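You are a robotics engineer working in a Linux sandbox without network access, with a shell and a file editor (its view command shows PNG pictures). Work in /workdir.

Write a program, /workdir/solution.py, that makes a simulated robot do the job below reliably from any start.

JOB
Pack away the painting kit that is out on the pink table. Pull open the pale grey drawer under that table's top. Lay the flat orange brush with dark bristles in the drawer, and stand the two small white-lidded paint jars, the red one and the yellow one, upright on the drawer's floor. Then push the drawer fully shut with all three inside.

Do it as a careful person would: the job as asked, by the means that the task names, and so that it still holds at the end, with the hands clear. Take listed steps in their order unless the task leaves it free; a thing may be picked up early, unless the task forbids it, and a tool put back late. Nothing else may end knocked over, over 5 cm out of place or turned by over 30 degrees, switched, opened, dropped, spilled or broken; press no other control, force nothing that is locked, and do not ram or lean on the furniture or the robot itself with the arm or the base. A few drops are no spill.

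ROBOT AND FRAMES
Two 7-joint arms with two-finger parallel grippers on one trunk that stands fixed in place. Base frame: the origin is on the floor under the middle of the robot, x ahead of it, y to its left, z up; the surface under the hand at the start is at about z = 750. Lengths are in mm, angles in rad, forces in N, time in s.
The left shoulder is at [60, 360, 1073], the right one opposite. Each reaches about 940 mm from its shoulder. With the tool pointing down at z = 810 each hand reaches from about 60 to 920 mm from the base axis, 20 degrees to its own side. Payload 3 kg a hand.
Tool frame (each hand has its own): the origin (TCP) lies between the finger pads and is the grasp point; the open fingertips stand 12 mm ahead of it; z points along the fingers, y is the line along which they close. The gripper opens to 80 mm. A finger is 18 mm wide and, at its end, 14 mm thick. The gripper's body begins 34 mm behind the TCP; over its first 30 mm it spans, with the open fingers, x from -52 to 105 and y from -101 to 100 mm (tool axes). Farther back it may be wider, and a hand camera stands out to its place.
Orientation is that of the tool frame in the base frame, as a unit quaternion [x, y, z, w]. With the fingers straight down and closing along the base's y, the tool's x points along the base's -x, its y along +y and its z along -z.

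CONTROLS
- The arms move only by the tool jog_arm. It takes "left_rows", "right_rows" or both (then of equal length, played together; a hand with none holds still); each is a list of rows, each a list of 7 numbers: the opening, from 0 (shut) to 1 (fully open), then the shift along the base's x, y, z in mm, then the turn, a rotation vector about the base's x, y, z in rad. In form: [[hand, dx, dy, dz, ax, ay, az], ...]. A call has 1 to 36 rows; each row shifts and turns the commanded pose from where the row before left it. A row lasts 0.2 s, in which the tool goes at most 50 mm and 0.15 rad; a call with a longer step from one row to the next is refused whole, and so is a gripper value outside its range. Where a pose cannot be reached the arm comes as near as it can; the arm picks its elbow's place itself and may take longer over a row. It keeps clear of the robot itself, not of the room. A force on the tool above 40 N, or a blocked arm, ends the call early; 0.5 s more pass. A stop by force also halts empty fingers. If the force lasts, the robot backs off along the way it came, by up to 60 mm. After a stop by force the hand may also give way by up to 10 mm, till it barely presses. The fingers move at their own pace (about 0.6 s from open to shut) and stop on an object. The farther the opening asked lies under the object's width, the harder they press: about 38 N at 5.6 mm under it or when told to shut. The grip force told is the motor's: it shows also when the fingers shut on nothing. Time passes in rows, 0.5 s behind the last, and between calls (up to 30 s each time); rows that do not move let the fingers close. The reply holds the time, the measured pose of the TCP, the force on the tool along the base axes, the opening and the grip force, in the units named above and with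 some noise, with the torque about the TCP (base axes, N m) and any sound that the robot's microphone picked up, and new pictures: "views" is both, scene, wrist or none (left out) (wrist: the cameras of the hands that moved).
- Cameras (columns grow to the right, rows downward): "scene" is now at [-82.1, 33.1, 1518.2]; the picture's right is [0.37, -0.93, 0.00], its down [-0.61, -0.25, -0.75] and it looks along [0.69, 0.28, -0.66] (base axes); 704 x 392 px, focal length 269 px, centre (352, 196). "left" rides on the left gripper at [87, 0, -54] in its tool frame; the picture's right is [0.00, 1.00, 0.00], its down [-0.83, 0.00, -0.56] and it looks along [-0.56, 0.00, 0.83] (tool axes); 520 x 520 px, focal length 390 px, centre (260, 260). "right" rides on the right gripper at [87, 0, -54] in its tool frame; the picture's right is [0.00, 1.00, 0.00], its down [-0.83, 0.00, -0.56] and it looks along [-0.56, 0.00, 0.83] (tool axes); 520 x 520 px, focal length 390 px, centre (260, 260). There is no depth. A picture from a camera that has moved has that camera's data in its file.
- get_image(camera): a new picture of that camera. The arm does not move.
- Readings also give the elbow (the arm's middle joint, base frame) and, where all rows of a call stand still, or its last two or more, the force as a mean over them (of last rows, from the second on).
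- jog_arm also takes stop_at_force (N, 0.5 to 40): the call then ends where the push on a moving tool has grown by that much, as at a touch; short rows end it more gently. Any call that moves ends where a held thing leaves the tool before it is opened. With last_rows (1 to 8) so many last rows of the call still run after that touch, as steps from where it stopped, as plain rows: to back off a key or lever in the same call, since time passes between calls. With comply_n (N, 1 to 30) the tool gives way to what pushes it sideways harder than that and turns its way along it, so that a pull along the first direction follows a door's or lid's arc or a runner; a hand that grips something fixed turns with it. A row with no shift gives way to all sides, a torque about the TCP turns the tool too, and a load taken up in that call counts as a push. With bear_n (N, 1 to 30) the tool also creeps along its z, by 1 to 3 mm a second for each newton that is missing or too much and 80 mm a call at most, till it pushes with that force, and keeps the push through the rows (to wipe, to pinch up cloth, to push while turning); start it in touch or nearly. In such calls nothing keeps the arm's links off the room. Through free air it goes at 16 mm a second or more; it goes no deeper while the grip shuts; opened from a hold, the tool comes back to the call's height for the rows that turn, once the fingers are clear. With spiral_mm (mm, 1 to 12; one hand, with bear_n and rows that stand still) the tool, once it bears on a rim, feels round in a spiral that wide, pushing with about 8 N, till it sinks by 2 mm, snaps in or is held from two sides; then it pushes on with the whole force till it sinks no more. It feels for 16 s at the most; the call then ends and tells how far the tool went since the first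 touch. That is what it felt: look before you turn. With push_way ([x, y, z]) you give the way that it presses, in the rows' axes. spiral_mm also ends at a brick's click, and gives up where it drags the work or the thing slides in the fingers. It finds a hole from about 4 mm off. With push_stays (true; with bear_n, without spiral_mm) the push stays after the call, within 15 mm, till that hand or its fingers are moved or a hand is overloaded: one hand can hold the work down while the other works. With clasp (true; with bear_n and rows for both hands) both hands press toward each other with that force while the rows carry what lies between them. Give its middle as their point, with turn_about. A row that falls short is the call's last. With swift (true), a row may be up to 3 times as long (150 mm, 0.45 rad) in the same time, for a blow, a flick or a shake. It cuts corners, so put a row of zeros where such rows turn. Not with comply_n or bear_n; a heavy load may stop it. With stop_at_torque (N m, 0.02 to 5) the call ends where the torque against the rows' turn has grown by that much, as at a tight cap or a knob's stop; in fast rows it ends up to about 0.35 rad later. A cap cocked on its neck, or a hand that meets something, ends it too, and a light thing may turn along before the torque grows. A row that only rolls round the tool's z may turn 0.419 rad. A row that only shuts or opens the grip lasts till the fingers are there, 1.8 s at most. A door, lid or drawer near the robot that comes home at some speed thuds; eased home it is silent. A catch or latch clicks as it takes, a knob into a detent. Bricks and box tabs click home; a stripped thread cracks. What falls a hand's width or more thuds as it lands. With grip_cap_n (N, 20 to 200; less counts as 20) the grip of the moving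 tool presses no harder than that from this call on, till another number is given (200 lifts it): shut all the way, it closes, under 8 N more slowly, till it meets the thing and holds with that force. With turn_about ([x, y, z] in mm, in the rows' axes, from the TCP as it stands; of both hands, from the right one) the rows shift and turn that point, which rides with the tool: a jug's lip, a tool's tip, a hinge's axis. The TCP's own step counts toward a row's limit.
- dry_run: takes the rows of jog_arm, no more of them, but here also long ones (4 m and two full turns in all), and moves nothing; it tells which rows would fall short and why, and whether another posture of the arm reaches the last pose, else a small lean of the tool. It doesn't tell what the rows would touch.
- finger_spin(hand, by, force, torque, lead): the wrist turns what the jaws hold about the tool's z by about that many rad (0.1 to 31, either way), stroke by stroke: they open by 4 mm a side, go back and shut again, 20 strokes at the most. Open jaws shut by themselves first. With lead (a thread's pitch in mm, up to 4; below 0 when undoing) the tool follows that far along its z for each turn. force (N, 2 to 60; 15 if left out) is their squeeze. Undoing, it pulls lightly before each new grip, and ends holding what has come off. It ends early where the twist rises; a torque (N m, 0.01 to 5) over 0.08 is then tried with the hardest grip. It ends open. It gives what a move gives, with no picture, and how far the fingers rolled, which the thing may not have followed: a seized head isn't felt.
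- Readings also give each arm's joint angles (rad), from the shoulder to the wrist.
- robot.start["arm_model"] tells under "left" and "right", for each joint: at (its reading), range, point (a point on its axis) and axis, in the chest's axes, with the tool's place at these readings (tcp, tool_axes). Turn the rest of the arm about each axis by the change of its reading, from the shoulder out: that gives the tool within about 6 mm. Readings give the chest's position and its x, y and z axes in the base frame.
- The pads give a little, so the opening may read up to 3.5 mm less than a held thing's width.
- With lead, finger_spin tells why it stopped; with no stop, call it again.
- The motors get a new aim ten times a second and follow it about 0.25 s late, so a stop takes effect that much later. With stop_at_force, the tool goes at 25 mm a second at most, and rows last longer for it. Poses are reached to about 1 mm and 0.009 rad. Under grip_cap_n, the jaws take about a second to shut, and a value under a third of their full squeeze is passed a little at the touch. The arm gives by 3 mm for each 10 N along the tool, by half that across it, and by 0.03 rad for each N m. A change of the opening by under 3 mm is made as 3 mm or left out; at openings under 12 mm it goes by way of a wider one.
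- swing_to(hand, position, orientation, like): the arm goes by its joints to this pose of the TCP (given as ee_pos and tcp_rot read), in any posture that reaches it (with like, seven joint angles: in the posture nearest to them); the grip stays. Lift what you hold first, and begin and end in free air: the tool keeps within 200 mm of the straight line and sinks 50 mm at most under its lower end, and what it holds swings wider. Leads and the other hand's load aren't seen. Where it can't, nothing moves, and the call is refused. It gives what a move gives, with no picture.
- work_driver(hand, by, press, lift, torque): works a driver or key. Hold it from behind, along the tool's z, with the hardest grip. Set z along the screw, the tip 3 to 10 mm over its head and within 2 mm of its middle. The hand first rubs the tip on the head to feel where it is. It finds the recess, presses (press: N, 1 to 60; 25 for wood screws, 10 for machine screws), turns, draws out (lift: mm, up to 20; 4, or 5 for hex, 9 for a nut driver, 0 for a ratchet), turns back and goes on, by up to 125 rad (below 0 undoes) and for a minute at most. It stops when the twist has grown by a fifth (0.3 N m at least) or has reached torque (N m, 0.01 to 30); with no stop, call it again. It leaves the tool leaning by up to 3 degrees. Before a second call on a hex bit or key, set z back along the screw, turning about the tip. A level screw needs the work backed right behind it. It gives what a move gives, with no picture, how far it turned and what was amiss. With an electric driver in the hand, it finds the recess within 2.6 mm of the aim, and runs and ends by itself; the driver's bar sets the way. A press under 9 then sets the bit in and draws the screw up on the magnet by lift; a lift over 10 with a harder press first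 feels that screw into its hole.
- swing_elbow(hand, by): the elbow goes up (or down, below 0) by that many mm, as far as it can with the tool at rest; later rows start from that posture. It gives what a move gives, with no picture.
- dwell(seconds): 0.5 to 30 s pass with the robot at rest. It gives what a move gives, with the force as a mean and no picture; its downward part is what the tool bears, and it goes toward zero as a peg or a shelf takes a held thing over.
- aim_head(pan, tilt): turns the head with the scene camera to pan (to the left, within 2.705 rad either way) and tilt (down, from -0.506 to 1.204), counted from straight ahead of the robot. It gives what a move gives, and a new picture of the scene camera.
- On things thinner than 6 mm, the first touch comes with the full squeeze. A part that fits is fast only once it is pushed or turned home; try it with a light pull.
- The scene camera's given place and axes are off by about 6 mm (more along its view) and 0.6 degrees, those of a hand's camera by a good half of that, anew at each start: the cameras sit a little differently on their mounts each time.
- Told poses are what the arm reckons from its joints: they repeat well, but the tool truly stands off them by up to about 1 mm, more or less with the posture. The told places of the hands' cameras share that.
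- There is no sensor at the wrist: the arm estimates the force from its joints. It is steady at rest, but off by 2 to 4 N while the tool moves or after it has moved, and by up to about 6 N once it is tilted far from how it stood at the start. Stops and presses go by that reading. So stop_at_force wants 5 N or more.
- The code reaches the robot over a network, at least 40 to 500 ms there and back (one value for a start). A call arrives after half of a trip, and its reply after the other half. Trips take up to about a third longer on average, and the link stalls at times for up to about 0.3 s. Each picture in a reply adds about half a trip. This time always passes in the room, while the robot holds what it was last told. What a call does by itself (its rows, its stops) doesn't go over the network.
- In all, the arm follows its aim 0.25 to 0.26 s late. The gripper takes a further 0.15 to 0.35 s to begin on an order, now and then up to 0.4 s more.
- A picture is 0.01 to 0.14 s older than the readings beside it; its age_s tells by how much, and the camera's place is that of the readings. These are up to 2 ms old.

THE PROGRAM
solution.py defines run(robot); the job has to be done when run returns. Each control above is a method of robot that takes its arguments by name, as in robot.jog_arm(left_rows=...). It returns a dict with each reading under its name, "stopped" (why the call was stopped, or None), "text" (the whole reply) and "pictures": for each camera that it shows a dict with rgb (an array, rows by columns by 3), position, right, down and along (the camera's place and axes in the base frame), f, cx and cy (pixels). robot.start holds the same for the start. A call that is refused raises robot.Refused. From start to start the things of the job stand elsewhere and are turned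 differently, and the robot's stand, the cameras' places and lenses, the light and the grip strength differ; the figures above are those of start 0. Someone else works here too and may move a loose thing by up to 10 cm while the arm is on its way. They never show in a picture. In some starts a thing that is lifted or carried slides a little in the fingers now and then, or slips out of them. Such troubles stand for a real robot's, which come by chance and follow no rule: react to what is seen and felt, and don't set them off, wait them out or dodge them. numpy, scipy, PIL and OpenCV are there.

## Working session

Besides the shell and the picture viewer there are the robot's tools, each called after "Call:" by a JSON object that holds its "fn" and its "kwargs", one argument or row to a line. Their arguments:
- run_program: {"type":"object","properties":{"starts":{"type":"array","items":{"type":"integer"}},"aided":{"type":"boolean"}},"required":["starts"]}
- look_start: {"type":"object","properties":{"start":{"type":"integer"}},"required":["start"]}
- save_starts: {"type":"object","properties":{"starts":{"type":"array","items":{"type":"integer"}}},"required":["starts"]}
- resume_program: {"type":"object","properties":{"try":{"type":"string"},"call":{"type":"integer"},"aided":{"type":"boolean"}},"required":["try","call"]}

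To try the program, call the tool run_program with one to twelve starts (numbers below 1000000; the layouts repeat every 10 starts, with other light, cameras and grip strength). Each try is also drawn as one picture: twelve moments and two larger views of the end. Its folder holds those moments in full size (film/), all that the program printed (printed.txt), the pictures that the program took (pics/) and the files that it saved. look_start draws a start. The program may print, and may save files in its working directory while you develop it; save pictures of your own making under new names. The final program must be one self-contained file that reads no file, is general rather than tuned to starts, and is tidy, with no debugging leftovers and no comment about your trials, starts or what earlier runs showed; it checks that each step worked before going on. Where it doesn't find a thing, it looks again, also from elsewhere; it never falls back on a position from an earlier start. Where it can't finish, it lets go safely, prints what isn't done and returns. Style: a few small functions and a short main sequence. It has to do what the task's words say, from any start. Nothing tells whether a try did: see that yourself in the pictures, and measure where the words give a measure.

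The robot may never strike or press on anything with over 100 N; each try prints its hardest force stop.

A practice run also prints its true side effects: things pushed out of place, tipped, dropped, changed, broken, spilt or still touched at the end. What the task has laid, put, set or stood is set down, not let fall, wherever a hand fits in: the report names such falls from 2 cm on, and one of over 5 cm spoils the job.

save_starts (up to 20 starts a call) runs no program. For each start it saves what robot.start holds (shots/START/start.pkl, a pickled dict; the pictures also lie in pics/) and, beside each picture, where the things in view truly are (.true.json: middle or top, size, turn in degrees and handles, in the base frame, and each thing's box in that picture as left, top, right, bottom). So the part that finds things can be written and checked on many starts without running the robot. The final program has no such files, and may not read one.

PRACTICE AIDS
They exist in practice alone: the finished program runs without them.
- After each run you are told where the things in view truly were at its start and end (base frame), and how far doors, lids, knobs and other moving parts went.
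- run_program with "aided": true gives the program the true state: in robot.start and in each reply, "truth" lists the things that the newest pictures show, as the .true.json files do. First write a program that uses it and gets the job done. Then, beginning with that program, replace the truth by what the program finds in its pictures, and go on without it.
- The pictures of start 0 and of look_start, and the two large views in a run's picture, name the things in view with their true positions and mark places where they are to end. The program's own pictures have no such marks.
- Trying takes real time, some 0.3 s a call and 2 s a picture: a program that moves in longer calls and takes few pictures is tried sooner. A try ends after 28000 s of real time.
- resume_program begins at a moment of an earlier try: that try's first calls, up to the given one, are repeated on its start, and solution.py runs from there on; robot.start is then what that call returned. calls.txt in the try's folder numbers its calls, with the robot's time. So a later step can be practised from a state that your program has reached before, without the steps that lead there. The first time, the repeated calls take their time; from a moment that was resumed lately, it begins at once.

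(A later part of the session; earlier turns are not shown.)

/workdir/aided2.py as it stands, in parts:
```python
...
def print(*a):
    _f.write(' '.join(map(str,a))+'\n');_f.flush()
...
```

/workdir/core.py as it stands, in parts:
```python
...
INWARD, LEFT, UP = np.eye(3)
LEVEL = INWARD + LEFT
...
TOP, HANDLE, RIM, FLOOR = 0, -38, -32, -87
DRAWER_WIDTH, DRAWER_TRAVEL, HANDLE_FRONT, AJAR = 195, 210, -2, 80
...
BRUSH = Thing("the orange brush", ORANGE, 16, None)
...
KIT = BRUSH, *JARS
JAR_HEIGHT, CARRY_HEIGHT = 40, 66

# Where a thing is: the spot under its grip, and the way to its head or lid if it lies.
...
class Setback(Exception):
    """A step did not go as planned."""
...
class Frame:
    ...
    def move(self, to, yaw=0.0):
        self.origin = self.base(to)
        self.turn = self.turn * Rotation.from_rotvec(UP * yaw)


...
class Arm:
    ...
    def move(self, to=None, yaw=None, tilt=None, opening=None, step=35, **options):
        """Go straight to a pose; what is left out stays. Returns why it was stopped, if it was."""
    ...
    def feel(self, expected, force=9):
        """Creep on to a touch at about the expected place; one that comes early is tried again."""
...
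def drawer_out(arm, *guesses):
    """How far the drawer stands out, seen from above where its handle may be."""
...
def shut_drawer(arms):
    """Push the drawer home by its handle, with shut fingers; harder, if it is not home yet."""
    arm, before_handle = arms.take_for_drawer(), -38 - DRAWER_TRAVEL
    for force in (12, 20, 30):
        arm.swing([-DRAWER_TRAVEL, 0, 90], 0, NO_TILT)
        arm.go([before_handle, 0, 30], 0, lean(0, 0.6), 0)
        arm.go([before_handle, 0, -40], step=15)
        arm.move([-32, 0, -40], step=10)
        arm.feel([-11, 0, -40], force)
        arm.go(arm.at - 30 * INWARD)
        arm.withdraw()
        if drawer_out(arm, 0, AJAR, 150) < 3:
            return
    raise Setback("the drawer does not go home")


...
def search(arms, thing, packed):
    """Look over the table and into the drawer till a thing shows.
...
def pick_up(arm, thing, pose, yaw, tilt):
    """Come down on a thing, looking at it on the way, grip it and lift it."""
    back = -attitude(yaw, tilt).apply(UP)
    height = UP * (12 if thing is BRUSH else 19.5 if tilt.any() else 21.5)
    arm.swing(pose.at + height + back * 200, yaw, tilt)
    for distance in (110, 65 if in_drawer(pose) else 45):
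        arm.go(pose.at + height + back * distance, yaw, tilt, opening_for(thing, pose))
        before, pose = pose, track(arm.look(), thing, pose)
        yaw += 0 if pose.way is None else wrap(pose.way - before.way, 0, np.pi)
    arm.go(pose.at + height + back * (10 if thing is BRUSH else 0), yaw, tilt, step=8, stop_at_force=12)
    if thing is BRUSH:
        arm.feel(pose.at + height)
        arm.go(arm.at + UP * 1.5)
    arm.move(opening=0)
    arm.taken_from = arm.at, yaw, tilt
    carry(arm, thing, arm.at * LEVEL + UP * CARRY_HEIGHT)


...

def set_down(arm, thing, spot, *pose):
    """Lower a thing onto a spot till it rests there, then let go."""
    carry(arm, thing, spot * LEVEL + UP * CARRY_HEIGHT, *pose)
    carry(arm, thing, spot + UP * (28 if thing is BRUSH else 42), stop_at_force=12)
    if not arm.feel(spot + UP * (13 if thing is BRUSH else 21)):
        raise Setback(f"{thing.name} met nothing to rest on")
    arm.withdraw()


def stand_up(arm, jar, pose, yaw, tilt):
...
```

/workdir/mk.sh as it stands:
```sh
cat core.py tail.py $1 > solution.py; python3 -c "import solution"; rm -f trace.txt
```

View /workdir/runs/024_start251/film/10_265s.png

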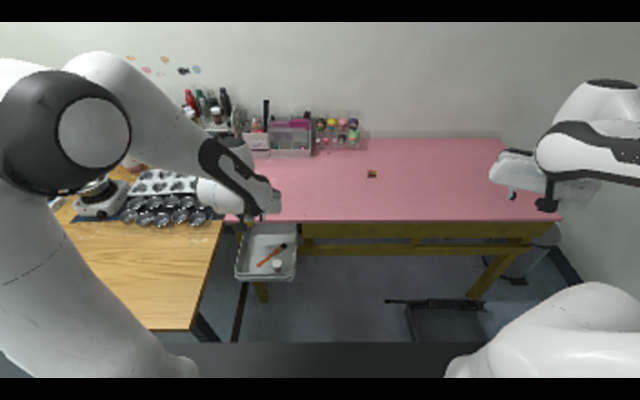

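```bash
cd /workdir && grep -nE 't=(253.0|258.1|261.9|263.1|264.8|266.1) ' runs/024_start251/trace.txt; grep -nE 't=(117.3|122.4|126.5|127.7|129.4|130.4) ' runs/024_start1059/trace.txt
cat > sd.py <<'EOF'
import re, glob, sys, numpy as np
num = lambda s: np.array([float(x) for x in re.findall(r'-?\d+\.?\d*', s)])
for d in sorted(sum((glob.glob(f'runs/{p}*') for p in sys.argv[1:]), [])):
    try: L = open(d + '/trace.txt').read().split('\n')
    except Exception: continue
    for i, l in enumerate(L):
        m = re.search(r'>set_down \((.) (red|yel) \[(.*?)\]', l)
        if not m or num(m[3])[2] > -80: continue
        goal = num(m[3]); mv = []
        for k in L[i+1:i+12]:
            mm = re.search(r' at=\[(.*?)\].* w=([\d.]+)', k)
            if not mm: break
            mv.append((num(mm[1]), float(mm[2]), 'STOP' in k or 'ow ' in k))
        if len(mv) < 4: continue
        seen = next((k for k in L[i:i+25] if '=see_lid' in k and m[2] in k), '')
        p = re.search(r'P\(\[(.*?)\]', seen)
        at = mv[-3][0]
        print(d[5:], m[1], m[2], 'touch', at[2], 'w', mv[-3][1], 'n', len(mv), 'shift', None if not p else (num(p[1]) - at)[:2].round(1))
EOF
python3 sd.py 013 014 02 | awk '{print}' | sort -k5,5 -g -r | head -130
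```

```text
242:   t=253.0 l at=[-73.8  36.4  65.9] err=[ 0.2  0.4 -0.1] F=[-1.4, -1.2, -2.1] w=33.3 q=[0.39, 0.27, -0.08, 2.52, 0.06, 0.35, 0.26] ez=1356  
243:   t=258.1 l at=[-74.   35.3 -45.9] err=[-0.  -0.7 -0.9] F=[0.8, -2.7, -1.6] w=32.9 q=[0.35, 0.61, -0.02, 2.42, 0.1, 0.11, 0.23] ez=1284  
244:   t=261.9 l at=[-73.6  36.4 -62.8] err=[ 0.4  0.1 11.2] F=[1.3, -0.7, -0.1] w=32.9 q=[0.34, 0.67, -0.01, 2.4, 0.1, 0.08, 0.22] ez=1270 ow 16 (left hand): the force on the tool changed by as much as  
245:   t=263.1 l at=[-73.6  36.4 -62.9] err= F=[1.4, -0.9, -0.8] w=51.8 q=[0.34, 0.67, -0.01, 2.4, 0.1, 0.08, 0.22] ez=1270  
246:   t=264.8 l at=[-74.2  36.8  99.6] err=[-0.6  0.4 -0.4] F=[0.9, -0.8, -2.0] w=51.8 q=[0.39, 0.17, -0.09, 2.54, 0.03, 0.44, 0.27] ez=1370  
249: t=266.1 l SWING at=[-140.1   -0.2  130. ] err=[-0.1 -0.2  0. ] w=51.8 q=[0.47, -0.02, -0.03, 2.69, -0.0, 0.48, 0.43] ez=1391 
113:   t=117.3 r at=[-151.5   35.1   65.7] err=[ 0.5 -0.9 -0.3] F=[0.5, -1.4, -0.8] w=28.8 q=[0.9, 0.54, 0.03, 2.03, -0.02, 0.56, 0.94] ez=1301  
114:   t=122.4 r at=[-152.2   36.9  -45.1] err=[-0.2  0.9 -0.1] F=[0.5, 1.1, 0.2] w=28.8 q=[0.91, 0.81, 0.02, 1.93, -0.03, 0.4, 0.95] ez=1232  
115:   t=126.5 r at=[-152.1   35.9  -62.6] err=[-0.1  0.2 11.4] F=[0.3, -0.8, 1.1] w=28.8 q=[0.91, 0.85, 0.02, 1.91, -0.03, 0.38, 0.95] ez=1220 ow 17 (right hand): the force on the tool changed by as much as 
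116:   t=127.7 r at=[-152.1   35.9  -62.7] err= F=[0.3, -0.7, 0.4] w=48.0 q=[0.91, 0.85, 0.02, 1.91, -0.03, 0.38, 0.95] ez=1220  
117:   t=129.4 r at=[-152.6   34.8   99.1] err=[-0.5 -1.1 -0.9] F=[-1.1, 0.6, -1.1] w=48.0 q=[0.9, 0.47, 0.03, 2.04, -0.02, 0.62, 0.94] ez=1317  
120: t=130.4 r SWING at=[-140.1    0.1  130.6] err=[-0.1  0.1  0.6] w=48.0 q=[0.85, 0.36, 0.02, 2.11, -0.02, 0.67, 0.89] ez=1339 
024_start655 L yel touch -62.2 w 32.6 n 5 shift [-0.4  7. ]
023_start47 R red touch -62.3 w 29.2 n 5 shift [-2.4  0.8]
013_start23 L yel touch -62.4 w 32.5 n 5 shift [1.3 4.4]
023_start41 R red touch -62.5 w 28.8 n 5 shift [ 0.9 11.1]
024_start1059 R red touch -62.6 w 28.8 n 5 shift [-2.9 10.6]
014_start21 L yel touch -62.6 w 32.5 n 5 shift [ 0.3 -0.3]
024_start958 L yel touch -62.7 w 32.5 n 5 shift [-0.5 -0.5]
024_start251 L yel touch -62.8 w 32.9 n 5 shift None
024_start352 R red touch -63.1 w 28.9 n 5 shift [0.4 0. ]
020_start10 L yel touch -63.3 w 33.0 n 5 shift [-1.3  2.2]
014_start21 R red touch -63.8 w 29.0 n 5 shift [0.  1.9]
023_start48 L yel touch -63.9 w 33.8 n 5 shift [-0.9  0.3]
024_start352 R yel touch -64.0 w 34.0 n 5 shift [0.1 0.3]
023_start43 L yel touch -64.0 w 32.8 n 5 shift [-0.4 -1.3]
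013_start26 R yel touch -64.0 w 33.9 n 5 shift [1.4 0. ]
023_start46 R red touch -64.1 w 29.2 n 5 shift [0.6 0.4]
022_start13 R red touch -64.1 w 29.5 n 5 shift [0.5 0.6]
014_start25 L yel touch -64.1 w 33.4 n 5 shift [-1.2  2.2]
024_start756 R yel touch -64.2 w 33.8 n 5 shift [0.9 2.1]
023_start49 R red touch -64.3 w 29.2 n 5 shift [-1.6  0.6]
023_start42 R yel touch -64.3 w 34.3 n 5 shift [-1.2 -0.8]
014_start33 R red touch -64.3 w 28.8 n 5 shift [0.4 1.1]
013_start29 R yel touch -64.3 w 33.7 n 5 shift [-0.5  0.6]
013_start27 L yel touch -64.3 w 34.0 n 5 shift [ 0.9 -0.7]
024_start554 R red touch -64.4 w 29.8 n 5 shift [-0.2  0.6]
020_start18 R red touch -64.4 w 29.0 n 5 shift [-2.   0.1]
020_start10 R red touch -64.4 w 29.4 n 5 shift [-1.  -0.9]
021_start16 R yel touch -64.5 w 34.2 n 5 shift [0.5 0.9]
024_start756 R red touch -64.6 w 29.0 n 5 shift [0.9 1.5]
024_start655 R red touch -64.6 w 29.8 n 5 shift [-0.8 -1.4]
014_start33 L yel touch -64.6 w 32.7 n 5 shift [ 1.9 -0.5]
014_start28 L yel touch -64.6 w 34.0 n 5 shift [ 1.4 -0.7]
024_start251 R red touch -64.7 w 29.2 n 5 shift [0.8 0.3]
023_start45 L yel touch -64.7 w 32.9 n 5 shift [0.2 0.2]
023_start41 L yel touch -64.7 w 33.1 n 5 shift [0.4 0.5]
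021_start16 R red touch -64.7 w 29.2 n 5 shift [1.2 1.1]
020_start18 L yel touch -64.7 w 33.3 n 5 shift [0.3 0.4]
013_start27 R red touch -64.7 w 29.4 n 5 shift [ 1.6 -0.5]
024_start857 R red touch -64.8 w 29.1 n 5 shift [-0.4  0.2]
024_start857 L yel touch -64.8 w 33.8 n 5 shift [1.3 0.5]
024_start554 L yel touch -64.8 w 33.7 n 5 shift [0.8 0.1]
024_start150 R red touch -64.8 w 29.1 n 5 shift [-0.6 -0.1]
023_start44 L yel touch -64.8 w 33.6 n 5 shift [-0.1  1.6]
024_start453 R red touch -64.9 w 29.7 n 5 shift [-0.6  1.8]
024_start453 L yel touch -64.9 w 32.8 n 5 shift [-0.3  0.3]
014_start28 R red touch -64.9 w 28.9 n 5 shift [-0.5  1.5]
014_start25 R red touch -64.9 w 29.6 n 5 shift [-0.9 -0.8]
023_start49 R yel touch -65.0 w 33.6 n 5 shift [-1.2  1.1]
023_start44 R red touch -65.0 w 29.7 n 5 shift [0.7 1.4]
023_start40 L yel touch -65.0 w 32.9 n 5 shift [1.6 0.5]
013_start29 R red touch -65.0 w 29.2 n 5 shift [-0.1 -0.5]
024_start958 R red touch -65.1 w 29.0 n 5 shift [ 0.  -0.4]
023_start46 R yel touch -65.1 w 34.2 n 5 shift [-0.1  0.3]
023_start43 R red touch -65.1 w 29.9 n 5 shift [-1.6  0.1]
022_start13 L yel touch -65.1 w 32.8 n 5 shift [0.5 0.5]
013_start26 R red touch -65.1 w 29.0 n 5 shift [ 0.6 -0.7]
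023_start42 R red touch -65.2 w 29.1 n 5 shift [-1.2 -0.8]
023_start40 R red touch -65.2 w 29.0 n 5 shift [-0.2 -0.5]
021_start10 R red touch -65.2 w 29.1 n 5 shift [0.1 0.3]
014_start30 R red touch -65.3 w 29.0 n 5 shift [ 0.1 -1.2]
013_start24 R red touch -65.3 w 29.6 n 5 shift [ 0.1 -0.3]
024_start150 L yel touch -65.4 w 33.3 n 5 shift [0.1 2. ]
023_start45 R red touch -65.4 w 29.6 n 5 shift [-0.6  0.9]
021_start10 R yel touch -65.4 w 34.2 n 5 shift [ 0.9 -0.7]
024_start1059 R yel touch -65.5 w 33.8 n 5 shift [-0.4 -1. ]
023_start48 R red touch -65.6 w 28.8 n 5 shift [0.4 1.1]
014_start30 L yel touch -65.6 w 33.2 n 5 shift [-0.7  0.3]
013_start23 L red touch -65.6 w 29.8 n 5 shift [0.7 1.6]
023_start47 L yel touch -65.7 w 33.1 n 5 shift [1.8 0.6]
013_start24 L yel touch -66.0 w 33.4 n 5 shift [-0.6 -0.4]
```

```bash
cd /workdir && cat > solution.py <<'EOF'
import numpy as np
def jar(r):
    return [x for x in r.get('truth', []) if 'yellow paint jar' == x['name']][0]
def run(robot):
    def mv(o, d, n=1, **k):
        return robot.jog_arm(left_rows=[[o / 80, *(np.array(d, float) / n).tolist(), 0, 0, 0]] * n, **k)
    # first release: with the jar hanging 0.7 mm above the floor
    r = mv(0, [0, 0, 0.7]); z0 = r['left_ee_pos'][2]
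    r = mv(52, [0, 0, 0], views='wrist'); j = jar(r)
    print('hanging', r['left_ee_pos'], j['centre'], j['tilt'])
    for press in (0, 2.5, 0, 2.5, 0, 2.5, 0, 2.5, 0, 2.5):
        r = mv(60, [0, 0, 684.5 - r['left_ee_pos'][2]], views='wrist'); j = jar(r)
        r = mv(60, [j['centre'][0] - r['left_ee_pos'][0], j['centre'][1] + 0.7 - r['left_ee_pos'][1], 687.3 - r['left_ee_pos'][2]])
        r = mv(0, [0, 0, 0]); r = mv(0, [0, 0, 20], 2, views='wrist'); j0 = jar(r); w = r['left_width']
        r = mv(0, [0, 0, -30], 20, stop_at_force=9); zt = r['left_ee_pos'][2]
        if press: r = mv(0, [0, 0, -press])
        f = r['left_wrist_force'][2]
        r = mv(w + 19, [0, 0, 0], views='wrist'); j = jar(r)
        print('press', press, 'w', w, 'touch', zt, 'f', f, 'then', r['left_ee_pos'][2], 'shift', np.array(j['centre'][:2]) - j0['centre'][:2], 'tilt', j0['tilt'], j['tilt'])
EOF
```

```text
(no output)
```

Call:
{"fn": "resume_program", "kwargs": {
  "try": "024_start251",
  "call": 140,
  "aided": true
}}

```text
start 251: the program ran to its end; ended at 374 s after 67 calls; force stops 0; side effects: jar i/cap is still touched; picture: runs/028_start251/film.png
truly, at the start (base frame, mm): pink table drawer middle [727.0, 187.0, 675.0], slid to 0.0 (shut 0.0, open 210.0); orange flat brush middle [686.0, 143.0, 753.0], turned -126.0 degrees; red paint jar middle [830.0, -70.0, 768.0], turned -90.0 degrees; yellow paint jar middle [810.0, 80.0, 768.0], turned -90.0 degrees; red paint jar lid middle [830.0, -70.0, 784.0], turned -90.0 degrees; boxed eraser middle [810.0, -210.0, 762.0], turned -90.0 degrees; candle tin middle [559.0, 438.0, 763.0], turned -90.0 degrees; steel tweezers middle [618.0, 392.0, 754.0], turned 1.0 degrees; tweezers leaf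 middle [605.0, 401.0, 755.0], turned to -0.0 degrees (shut 6.0, open 0.0); yellow paint jar lid middle [810.0, 80.0, 784.0], turned -90.0 degrees; curled wax shaving middle [653.0, 367.0, 751.0], turned -67.0 degrees; candle tin middle [637.0, 439.0, 763.0], turned -90.0 degrees; curled wax shaving middle [659.0, 377.0, 751.0], turned -42.0 degrees; candle tin middle [572.0, 500.0, 763.0], turned -90.0 degrees; curled wax shaving middle [677.0, 379.0, 751.0], turned -2.0 degrees; curled wax shaving middle [678.0, 415.0, 751.0], turned 53.0 degrees
truly, at the end (base frame, mm): pink table drawer middle [518.0, 187.0, 675.0], slid to 208.5 (shut 0.0, open 210.0); orange flat brush middle [479.0, 178.0, 667.0], turned -46.0 degrees; floor of the pink table drawer top [491.0, 187.0, 663.0], turned -90.0 degrees; red paint jar middle [423.0, 151.0, 682.0], turned -111.0 degrees; yellow paint jar middle [501.0, 216.0, 682.0], turned -76.0 degrees; yellow paint jar lid middle [501.0, 216.0, 699.0], turned -76.0 degrees; red paint jar lid middle [423.0, 151.0, 698.0], turned -111.0 degrees; steel tweezers middle [618.0, 392.0, 754.0], turned 1.0 degrees; tweezers leaf middle [605.0, 401.0, 755.0], turned to -0.0 degrees (shut 6.0, open 0.0); candle tin middle [559.0, 438.0, 763.0], turned -90.0 degrees; candle tin middle [637.0, 439.0, 763.0], turned -90.0 degrees; candle tin middle [572.0, 500.0, 763.0], turned -90.0 degrees; candle tin middle [639.0, 500.0, 763.0], turned -90.0 degrees; candle tin middle [555.0, 561.0, 763.0], turned -90.0 degrees; candle tin middle [642.0, 561.0, 763.0], turned -90.0 degrees; candle tin middle [559.0, 622.0, 763.0], turned -90.0 degrees
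truly, parts that move: pink table drawer slides from 0 (shut) to 210 (open) mm: 0 at the start, 0 to 209.9 on the way, 208.5 at the end; tweezers leaf turns from 6 (shut) to 0 (open) degrees: -0 at the start, -0 to -0 on the way, -0 at the end
hanging [499.5, 222.1, 687.9] [499.0, 216.0, 682.0] 0
press 0 w 39.2 touch 687.6 f 1.0 then 687.6 shift [ 0. -1.] tilt 0 0
press 2.5 w 33.3 touch 686.4 f 6.5 then 686.4 shift [1. 0.] tilt 0 0
press 0 w 33.3 touch 686.0 f -1.4 then 685.9 shift [ 0. -1.] tilt 0 0
press 2.5 w 33.3 touch 687.1 f 7.2 then 687.1 shift [1. 0.] tilt 0 0
press 0 w 33.3 touch 686.2 f 0.5 then 686.2 shift [1. 0.] tilt 0 0
press 2.5 w 38.9 touch 688.0 f 5.3 then 688.0 shift [0. 0.] tilt 0 0
press 0 w 32.9 touch 686.0 f 0.2 then 686.4 shift [0. 0.] tilt 0 0
press 2.5 w 32.9 touch 686.5 f 5.0 then 686.5 shift [2. 0.] tilt 0 0
press 0 w 32.9 touch 686.2 f 0.4 then 686.2 shift [ 1. -1.] tilt 0 0
press 2.5 w 32.9 touch 687.0 f 6.7 then 686.9 shift [-1.  7.] tilt 0 0
```

```bash
cd /workdir && cat > solution.py <<'EOF'
import numpy as np
def jar(r):
    return [x for x in r.get('truth', []) if 'yellow paint jar' == x['name']][0]
def run(robot):
    def mv(o, d, n=1, **k):
        return robot.jog_arm(left_rows=[[o / 80, *(np.array(d, float) / n).tolist(), 0, 0, 0]] * n, **k)
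    r = mv(52, [0, 0, 0], views='wrist')
    for kind in 'ABABABABABAB':
        r = mv(60, [0, 0, 684.5 - r['left_ee_pos'][2]], views='wrist'); j = jar(r); low = r['left_ee_pos'][2], r['left_wrist_force'][2]
        r = mv(60, [j['centre'][0] - r['left_ee_pos'][0], j['centre'][1] + 0.7 - r['left_ee_pos'][1], 686.3 - r['left_ee_pos'][2]])
        r = mv(0, [0, 0, 0]); w = r['left_width']
        r = mv(0, [0, 0, 1.5], views='wrist'); j0 = jar(r); zt = r['left_ee_pos'][2]
        if kind == 'B':
            r = mv(w + 5, [0, 0, 0]); r = mv(w + 5, [0, 0, -2.5])
        r = mv(w + 19, [0, 0, 0], views='wrist'); j = jar(r)
        print(kind, 'low', low, 'w', w, 'at', zt, 'then', r['left_ee_pos'][2], 'shift', np.array(j['centre'][:2]) - j0['centre'][:2], 'tilt', j0['tilt'], j['tilt'])
EOF
```

```text
(no output)
```

Call:
{"fn": "resume_program", "kwargs": {
  "try": "024_start251",
  "call": 140,
  "aided": true
}}

```text
start 251: the program ran to its end; ended at 353 s after 73 calls; force stops 0; side effects: none; picture: runs/029_start251/film.png
truly, at the start (base frame, mm): pink table drawer middle [727.0, 187.0, 675.0], slid to 0.0 (shut 0.0, open 210.0); orange flat brush middle [686.0, 143.0, 753.0], turned -126.0 degrees; red paint jar middle [830.0, -70.0, 768.0], turned -90.0 degrees; yellow paint jar middle [810.0, 80.0, 768.0], turned -90.0 degrees; red paint jar lid middle [830.0, -70.0, 784.0], turned -90.0 degrees; boxed eraser middle [810.0, -210.0, 762.0], turned -90.0 degrees; candle tin middle [559.0, 438.0, 763.0], turned -90.0 degrees; steel tweezers middle [618.0, 392.0, 754.0], turned 1.0 degrees; tweezers leaf middle [605.0, 401.0, 755.0], turned to -0.0 degrees (shut 6.0, open 0.0); yellow paint jar lid middle [810.0, 80.0, 784.0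], turned -90.0 degrees; curled wax shaving middle [653.0, 367.0, 751.0], turned -67.0 degrees; candle tin middle [637.0, 439.0, 763.0], turned -90.0 degrees; curled wax shaving middle [659.0, 377.0, 751.0], turned -42.0 degrees; candle tin middle [572.0, 500.0, 763.0], turned -90.0 degrees; curled wax shaving middle [677.0, 379.0, 751.0], turned -2.0 degrees; curled wax shaving middle [678.0, 415.0, 751.0], turned 53.0 degrees
truly, at the end (base frame, mm): pink table drawer middle [517.0, 187.0, 675.0], slid to 209.8 (shut 0.0, open 210.0); orange flat brush middle [478.0, 178.0, 667.0], turned -46.0 degrees; floor of the pink table drawer top [490.0, 187.0, 663.0], turned -90.0 degrees; red paint jar middle [421.0, 151.0, 682.0], turned -111.0 degrees; yellow paint jar middle [495.0, 218.0, 682.0], turned -72.0 degrees; yellow paint jar lid middle [495.0, 218.0, 698.0], turned -72.0 degrees; red paint jar lid middle [421.0, 151.0, 698.0], turned -111.0 degrees; steel tweezers middle [618.0, 392.0, 754.0], turned 1.0 degrees; tweezers leaf middle [605.0, 401.0, 755.0], turned to -0.0 degrees (shut 6.0, open 0.0); candle tin middle [559.0, 438.0, 763.0], turned -90.0 degrees; candle tin middle [637.0, 439.0, 763.0], turned -90.0 degrees; candle tin middle [572.0, 500.0, 763.0], turned -90.0 degrees; small film bag middle [793.0, 306.0, 752.0]; candle tin middle [639.0, 500.0, 763.0], turned -90.0 degrees; candle tin middle [555.0, 561.0, 763.0], turned -90.0 degrees; candle tin middle [642.0, 561.0, 763.0], turned -90.0 degrees
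truly, parts that move: pink table drawer slides from 0 (shut) to 210 (open) mm: 0 at the start, 0 to 209.9 on the way, 209.8 at the end; tweezers leaf turns from 6 (shut) to 0 (open) degrees: -0 at the start, -0 to -0 on the way, -0 at the end
A low (684.4, -1.3) w 33.3 at 687.6 then 687.6 shift [0. 0.] tilt 0 0
B low (685.1, -1.0) w 33.3 at 687.3 then 685.2 shift [0. 0.] tilt 0 0
A low (684.2, -1.2) w 33.3 at 687.4 then 687.4 shift [0. 2.] tilt 0 0
B low (685.1, -0.2) w 33.3 at 687.5 then 685.5 shift [0. 1.] tilt 0 0
A low (684.5, -0.2) w 33.3 at 687.0 then 687.8 shift [-1.  0.] tilt 0 0
B low (684.4, 0.6) w 32.9 at 687.3 then 685.2 shift [0. 1.] tilt 0 0
A low (684.3, 0.6) w 32.9 at 687.4 then 687.5 shift [0. 1.] tilt 0 0
B low (684.9, -1.2) w 32.9 at 687.9 then 685.6 shift [0. 0.] tilt 0 0
A low (684.7, 2.5) w 32.9 at 687.1 then 687.5 shift [0. 1.] tilt 0 0
B low (684.4, 1.2) w 32.9 at 687.5 then 685.1 shift [0. 0.] tilt 0 0
A low (685.1, 1.1) w 32.9 at 686.9 then 687.0 shift [0. 0.] tilt 0 0
B low (684.9, -0.7) w 32.9 at 687.1 then 685.3 shift [ 0. -1.] tilt 0 0
```

```bash
cd /workdir && cat > solution.py <<'EOF'
import numpy as np
def jar(r):
    return [x for x in r.get('truth', []) if 'yellow paint jar' == x['name']][0]
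def run(robot):
    def mv(o, d, n=1, **k):
        return robot.jog_arm(left_rows=[[o / 80, *(np.array(d, float) / n).tolist(), 0, 0, 0]] * n, **k)
    r = mv(52, [0, 0, 0], views='wrist')
    for kind in 'ABABABABABABABAB':
        r = mv(60, [0, 0, 684.5 - r['left_ee_pos'][2]], views='wrist'); j = jar(r)
        r = mv(60, [j['centre'][0] - r['left_ee_pos'][0], j['centre'][1] + 0.7 - r['left_ee_pos'][1], 685.5 - r['left_ee_pos'][2]])
        r = mv(0, [0, 0, 0]); w = r['left_width']
        r = mv(0, [499 - r['left_ee_pos'][0], 221 - r['left_ee_pos'][1], 6]); r = mv(36.6, [0, 0, 0]); r = mv(0, [0, 0, 0], views='wrist'); j0 = jar(r); w = r['left_width']
        hang = r['left_ee_pos'][2] - j0['centre'][2]
        r = mv(0, [0, 0, -12], 8, stop_at_force=9); zt = r['left_ee_pos'][2]
        if kind == 'B':
            r = mv(w + 5, [0, 0, 0]); r = mv(w + 5, [0, 0, -2.5])
        r = mv(w + 19, [0, 0, 0], views='wrist'); j = jar(r)
        print(kind, 'hang', round(hang, 1), 'w', w, 'at', zt, 'then', r['left_ee_pos'][2], 'shift', np.array(j['centre'][:2]) - j0['centre'][:2], 'tilt', j0['tilt'], j['tilt'])
EOF
```

```text
(no output)
```

Call:
{"fn": "resume_program", "kwargs": {
  "try": "024_start251",
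  "call": 140,
  "aided": true
}}

```text
start 251: the program ran to its end; ended at 457 s after 145 calls; force stops 0; side effects: none; picture: runs/030_start251/film.png
truly, at the start (base frame, mm): pink table drawer middle [727.0, 187.0, 675.0], slid to 0.0 (shut 0.0, open 210.0); orange flat brush middle [686.0, 143.0, 753.0], turned -126.0 degrees; red paint jar middle [830.0, -70.0, 768.0], turned -90.0 degrees; yellow paint jar middle [810.0, 80.0, 768.0], turned -90.0 degrees; red paint jar lid middle [830.0, -70.0, 784.0], turned -90.0 degrees; boxed eraser middle [810.0, -210.0, 762.0], turned -90.0 degrees; candle tin middle [559.0, 438.0, 763.0], turned -90.0 degrees; steel tweezers middle [618.0, 392.0, 754.0], turned 1.0 degrees; tweezers leaf middle [605.0, 401.0, 755.0], turned to -0.0 degrees (shut 6.0, open 0.0); yellow paint jar lid middle [810.0, 80.0, 784.0], turned -90.0 degrees; curled wax shaving middle [653.0, 367.0, 751.0], turned -67.0 degrees; candle tin middle [637.0, 439.0, 763.0], turned -90.0 degrees; curled wax shaving middle [659.0, 377.0, 751.0], turned -42.0 degrees; candle tin middle [572.0, 500.0, 763.0], turned -90.0 degrees; curled wax shaving middle [677.0, 379.0, 751.0], turned -2.0 degrees; curled wax shaving middle [678.0, 415.0, 751.0], turned 53.0 degrees
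truly, at the end (base frame, mm): pink table drawer middle [517.0, 187.0, 675.0], slid to 209.4 (shut 0.0, open 210.0); orange flat brush middle [478.0, 178.0, 667.0], turned -46.0 degrees; floor of the pink table drawer top [491.0, 187.0, 663.0], turned -90.0 degrees; red paint jar middle [422.0, 151.0, 682.0], turned -111.0 degrees; yellow paint jar middle [499.0, 219.0, 682.0], turned -73.0 degrees; yellow paint jar lid middle [499.0, 219.0, 698.0], turned -73.0 degrees; red paint jar lid middle [422.0, 151.0, 698.0], turned -111.0 degrees; steel tweezers middle [618.0, 392.0, 754.0], turned 1.0 degrees; tweezers leaf middle [605.0, 401.0, 755.0], turned to -0.0 degrees (shut 6.0, open 0.0); candle tin middle [559.0, 438.0, 763.0], turned -90.0 degrees; candle tin middle [637.0, 439.0, 763.0], turned -90.0 degrees; candle tin middle [572.0, 500.0, 763.0], turned -90.0 degrees; small film bag middle [793.0, 306.0, 752.0]; candle tin middle [639.0, 500.0, 763.0], turned -90.0 degrees; candle tin middle [555.0, 561.0, 763.0], turned -90.0 degrees; candle tin middle [642.0, 561.0, 763.0], turned -90.0 degrees
truly, parts that move: pink table drawer slides from 0 (shut) to 210 (open) mm: 0 at the start, 0 to 209.9 on the way, 209.4 at the end; tweezers leaf turns from 6 (shut) to 0 (open) degrees: -0 at the start, -0 to -0 on the way, -0 at the end
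A hang 9.4 w 39.2 at 691.2 then 691.2 shift [0. 0.] tilt 0 0
B hang 4.5 w 33.3 at 687.0 then 684.6 shift [ 0. -1.] tilt 0 0
A hang 6.9 w 38.1 at 689.9 then 689.9 shift [0. 7.] tilt 7 0
B hang 9.2 w 38.5 at 691.2 then 688.5 shift [ 0. -1.] tilt 0 0
A hang 5.1 w 32.6 at 687.0 then 687.0 shift [-1. -8.] tilt 0 0
B hang 9.1 w 38.9 at 691.2 then 688.6 shift [-1.  0.] tilt 0 0
A hang 9.7 w 38.9 at 691.7 then 691.7 shift [0. 0.] tilt 0 0
B hang 8.0 w 38.5 at 691.0 then 688.4 shift [-1.  0.] tilt 0 0
A hang 8.2 w 38.5 at 691.1 then 691.0 shift [1. 1.] tilt 1 0
B hang 5.8 w 36.6 at 688.6 then 686.3 shift [0. 2.] tilt 4 0
A hang 8.8 w 38.5 at 690.8 then 690.8 shift [0. 0.] tilt 0 0
B hang 9.3 w 38.5 at 691.3 then 688.9 shift [1. 0.] tilt 0 0
A hang 4.7 w 32.6 at 687.0 then 686.9 shift [0. 7.] tilt 0 0
B hang 6.7 w 37.7 at 689.6 then 687.3 shift [-1. -8.] tilt 6 0
A hang 8.9 w 38.5 at 690.9 then 690.9 shift [1. 0.] tilt 0 0
B hang 9.4 w 38.5 at 691.4 then 688.7 shift [0. 0.] tilt 0 0
```

```bash
cd /workdir && cat > solution.py <<'EOF'
import numpy as np
def jar(r):
    return [x for x in r.get('truth', []) if 'yellow paint jar' == x['name']][0]
def run(robot):
    def mv(o, d, n=1, **k):
        return robot.jog_arm(left_rows=[[o / 80, *(np.array(d, float) / n).tolist(), 0, 0, 0]] * n, **k)
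    r = mv(52, [0, 0, 0], views='wrist')
    for kind in 'BBABBABBABBABBAB':
        r = mv(60, [0, 0, 684.5 - r['left_ee_pos'][2]], views='wrist'); j = jar(r)
        r = mv(60, [j['centre'][0] - r['left_ee_pos'][0], j['centre'][1] + 0.7 - r['left_ee_pos'][1], 685 - r['left_ee_pos'][2]])
        r = mv(35.6, [0, 0, 0])
        r = mv(35.6, [499 - r['left_ee_pos'][0], 221 - r['left_ee_pos'][1], 7], 3); r = mv(0, [0, 0, 0], views='wrist'); j0 = jar(r); w = r['left_width']
        hang = r['left_ee_pos'][2] - j0['centre'][2]
        r = mv(0, [0, 0, -12], 8, stop_at_force=9); zt = r['left_ee_pos'][2]
        if kind == 'B':
            r = mv(w + 5, [0, 0, 0]); r = mv(w + 5, [0, 0, max(-2.5, 684.5 - zt)])
        r = mv(w + 19, [0, 0, 0], views='wrist'); j = jar(r)
        print(kind, 'hang', round(hang, 1), 'w', w, 'at', zt, 'then', r['left_ee_pos'][2], 'shift', np.array(j['centre'][:2]) - j0['centre'][:2], 'tilt', j0['tilt'], j['tilt'])
    r = mv(60, [0, 0, -15], 10, stop_at_force=7); print('palm', r['left_ee_pos'], r['stopped'])
    mv(60, [0, 0, 100], 5)
EOF
```

```text
(no output)
```

Call:
{"fn": "resume_program", "kwargs": {
  "try": "024_start251",
  "call": 140,
  "aided": true
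}}

```text
start 251: the program ran to its end; ended at 441 s after 137 calls; force stops 0; side effects: none; picture: runs/031_start251/film.png
truly, at the start (base frame, mm): pink table drawer middle [727.0, 187.0, 675.0], slid to 0.0 (shut 0.0, open 210.0); orange flat brush middle [686.0, 143.0, 753.0], turned -126.0 degrees; red paint jar middle [830.0, -70.0, 768.0], turned -90.0 degrees; yellow paint jar middle [810.0, 80.0, 768.0], turned -90.0 degrees; red paint jar lid middle [830.0, -70.0, 784.0], turned -90.0 degrees; boxed eraser middle [810.0, -210.0, 762.0], turned -90.0 degrees; candle tin middle [559.0, 438.0, 763.0], turned -90.0 degrees; steel tweezers middle [618.0, 392.0, 754.0], turned 1.0 degrees; tweezers leaf middle [605.0, 401.0, 755.0], turned to -0.0 degrees (shut 6.0, open 0.0); yellow paint jar lid middle [810.0, 80.0, 784.0], turned -90.0 degrees; curled wax shaving middle [653.0, 367.0, 751.0], turned -67.0 degrees; candle tin middle [637.0, 439.0, 763.0], turned -90.0 degrees; curled wax shaving middle [659.0, 377.0, 751.0], turned -42.0 degrees; candle tin middle [572.0, 500.0, 763.0], turned -90.0 degrees; curled wax shaving middle [677.0, 379.0, 751.0], turned -2.0 degrees; curled wax shaving middle [678.0, 415.0, 751.0], turned 53.0 degrees
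truly, at the end (base frame, mm): pink table drawer middle [518.0, 187.0, 675.0], slid to 208.3 (shut 0.0, open 210.0); orange flat brush middle [479.0, 178.0, 667.0], turned -46.0 degrees; floor of the pink table drawer top [492.0, 187.0, 663.0], turned -90.0 degrees; red paint jar middle [423.0, 151.0, 682.0], turned -111.0 degrees; yellow paint jar middle [499.0, 222.0, 682.0], turned -93.0 degrees; yellow paint jar lid middle [499.0, 222.0, 698.0], turned -93.0 degrees; red paint jar lid middle [423.0, 151.0, 698.0], turned -111.0 degrees; candle tin middle [559.0, 438.0, 763.0], turned -90.0 degrees; candle tin middle [637.0, 439.0, 763.0], turned -90.0 degrees; candle tin middle [572.0, 500.0, 763.0], turned -90.0 degrees; candle tin middle [639.0, 500.0, 763.0], turned -90.0 degrees; candle tin middle [555.0, 561.0, 763.0], turned -90.0 degrees; candle tin middle [642.0, 561.0, 763.0], turned -90.0 degrees; candle tin middle [559.0, 622.0, 763.0], turned -90.0 degrees; candle tin middle [640.0, 622.0, 763.0], turned -90.0 degrees
truly, parts that move: pink table drawer slides from 0 (shut) to 210 (open) mm: 0 at the start, 0 to 209.9 on the way, 208.3 at the end; tweezers leaf turns from 6 (shut) to 0 (open) degrees: -0 at the start, -0 to -0 on the way, -0 at the end
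B hang 4.7 w 33.3 at 687.1 then 684.6 shift [0. 1.] tilt 0 0
B hang 4.5 w 32.9 at 687.1 then 684.5 shift [1. 0.] tilt 0 0
A hang 4.4 w 32.9 at 687.1 then 687.1 shift [-1.  1.] tilt 0 0
B hang 4.2 w 32.9 at 687.1 then 684.6 shift [-1.  2.] tilt 0 0
B hang 4.6 w 32.6 at 686.8 then 684.8 shift [1. 0.] tilt 0 0
A hang 4.8 w 32.6 at 687.0 then 687.0 shift [1. 0.] tilt 0 0
B hang 4.9 w 32.6 at 687.0 then 684.6 shift [1. 0.] tilt 0 0
B hang 4.6 w 32.6 at 687.0 then 684.6 shift [0. 0.] tilt 0 0
A hang 4.3 w 32.6 at 687.3 then 687.2 shift [-1.  5.] tilt 0 0
B hang 4.6 w 32.9 at 687.1 then 684.4 shift [0. 0.] tilt 0 0
B hang 4.8 w 32.9 at 687.0 then 684.5 shift [0. 0.] tilt 0 0
A hang 4.6 w 32.9 at 686.9 then 686.9 shift [-1.  7.] tilt 0 0
B hang 4.5 w 33.7 at 687.2 then 684.3 shift [-1.  1.] tilt 0 0
B hang 5.0 w 34.0 at 686.9 then 685.0 shift [0. 1.] tilt 0 0
A hang 4.4 w 34.0 at 686.9 then 686.9 shift [-1.  8.] tilt 0 0
B hang 5.0 w 34.0 at 687.0 then 684.4 shift [0. 2.] tilt 0 0
palm [500.2, 221.6, 683.2] stopped in row 6 (left hand): the force on the tool changed by as much as was asked; the commanded pose now lies on the row's line, as far along as the tool got
```

```bash
cd /workdir && cp core.py core_v024.py && python3 - <<'EOF'
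s = open('core.py').read()
s = s.replace('''JAR_HEIGHT, CARRY_HEIGHT = 40, 66
''', '''JAR_HEIGHT, JAR_GRIP_HEIGHT, CARRY_HEIGHT = 40, 21.5, 66
''')
s = s.replace('''19.5 if tilt.any() else 21.5)''', '''JAR_GRIP_HEIGHT - 2 * tilt.any())''')
s = s.replace('''def set_down(arm, thing, spot, *pose):''', '''def release_jar(arm):
    """Slacken the grip and sink a little before opening: a lid that has slid onto the pads would be dragged along."""
    arm.move(opening=arm.width + 5)
    arm.move(arm.at * LEVEL + UP * max(arm.at[2] - 2.5, FLOOR + JAR_GRIP_HEIGHT))
    arm.move(opening=arm.width + 14)


def set_down(arm, thing, spot, *pose):''')
s = s.replace('''    if not arm.feel(spot + UP * (13 if thing is BRUSH else 21)):
        raise Setback(f"{thing.name} met nothing to rest on")
''', '''    if not arm.feel(spot + UP * (13 if thing is BRUSH else 21)):
        raise Setback(f"{thing.name} met nothing to rest on")
    if thing is not BRUSH:
        release_jar(arm)
''')
s = s.replace("if drawer_out(arm, 0, AJAR, 150) < 3:", "if drawer_out(arm, 0, AJAR, 150) < 3.5:")
open('core.py', 'w').write(s)
EOF
diff core_v024.py core.py; awk 'length>120' core.py; sh mk.sh
```

```text
49c49
< JAR_HEIGHT, CARRY_HEIGHT = 40, 66
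---
> JAR_HEIGHT, JAR_GRIP_HEIGHT, CARRY_HEIGHT = 40, 21.5, 66
536c536
<         if drawer_out(arm, 0, AJAR, 150) < 3:
---
>         if drawer_out(arm, 0, AJAR, 150) < 3.5:
622c622
<     height = UP * (12 if thing is BRUSH else 19.5 if tilt.any() else 21.5)
---
>     height = UP * (12 if thing is BRUSH else JAR_GRIP_HEIGHT - 2 * tilt.any())
643a644,650
> def release_jar(arm):
>     """Slacken the grip and sink a little before opening: a lid that has slid onto the pads would be dragged along."""
>     arm.move(opening=arm.width + 5)
>     arm.move(arm.at * LEVEL + UP * max(arm.at[2] - 2.5, FLOOR + JAR_GRIP_HEIGHT))
>     arm.move(opening=arm.width + 14)
> 
> 
649a657,658
>     if thing is not BRUSH:
>         release_jar(arm)
```

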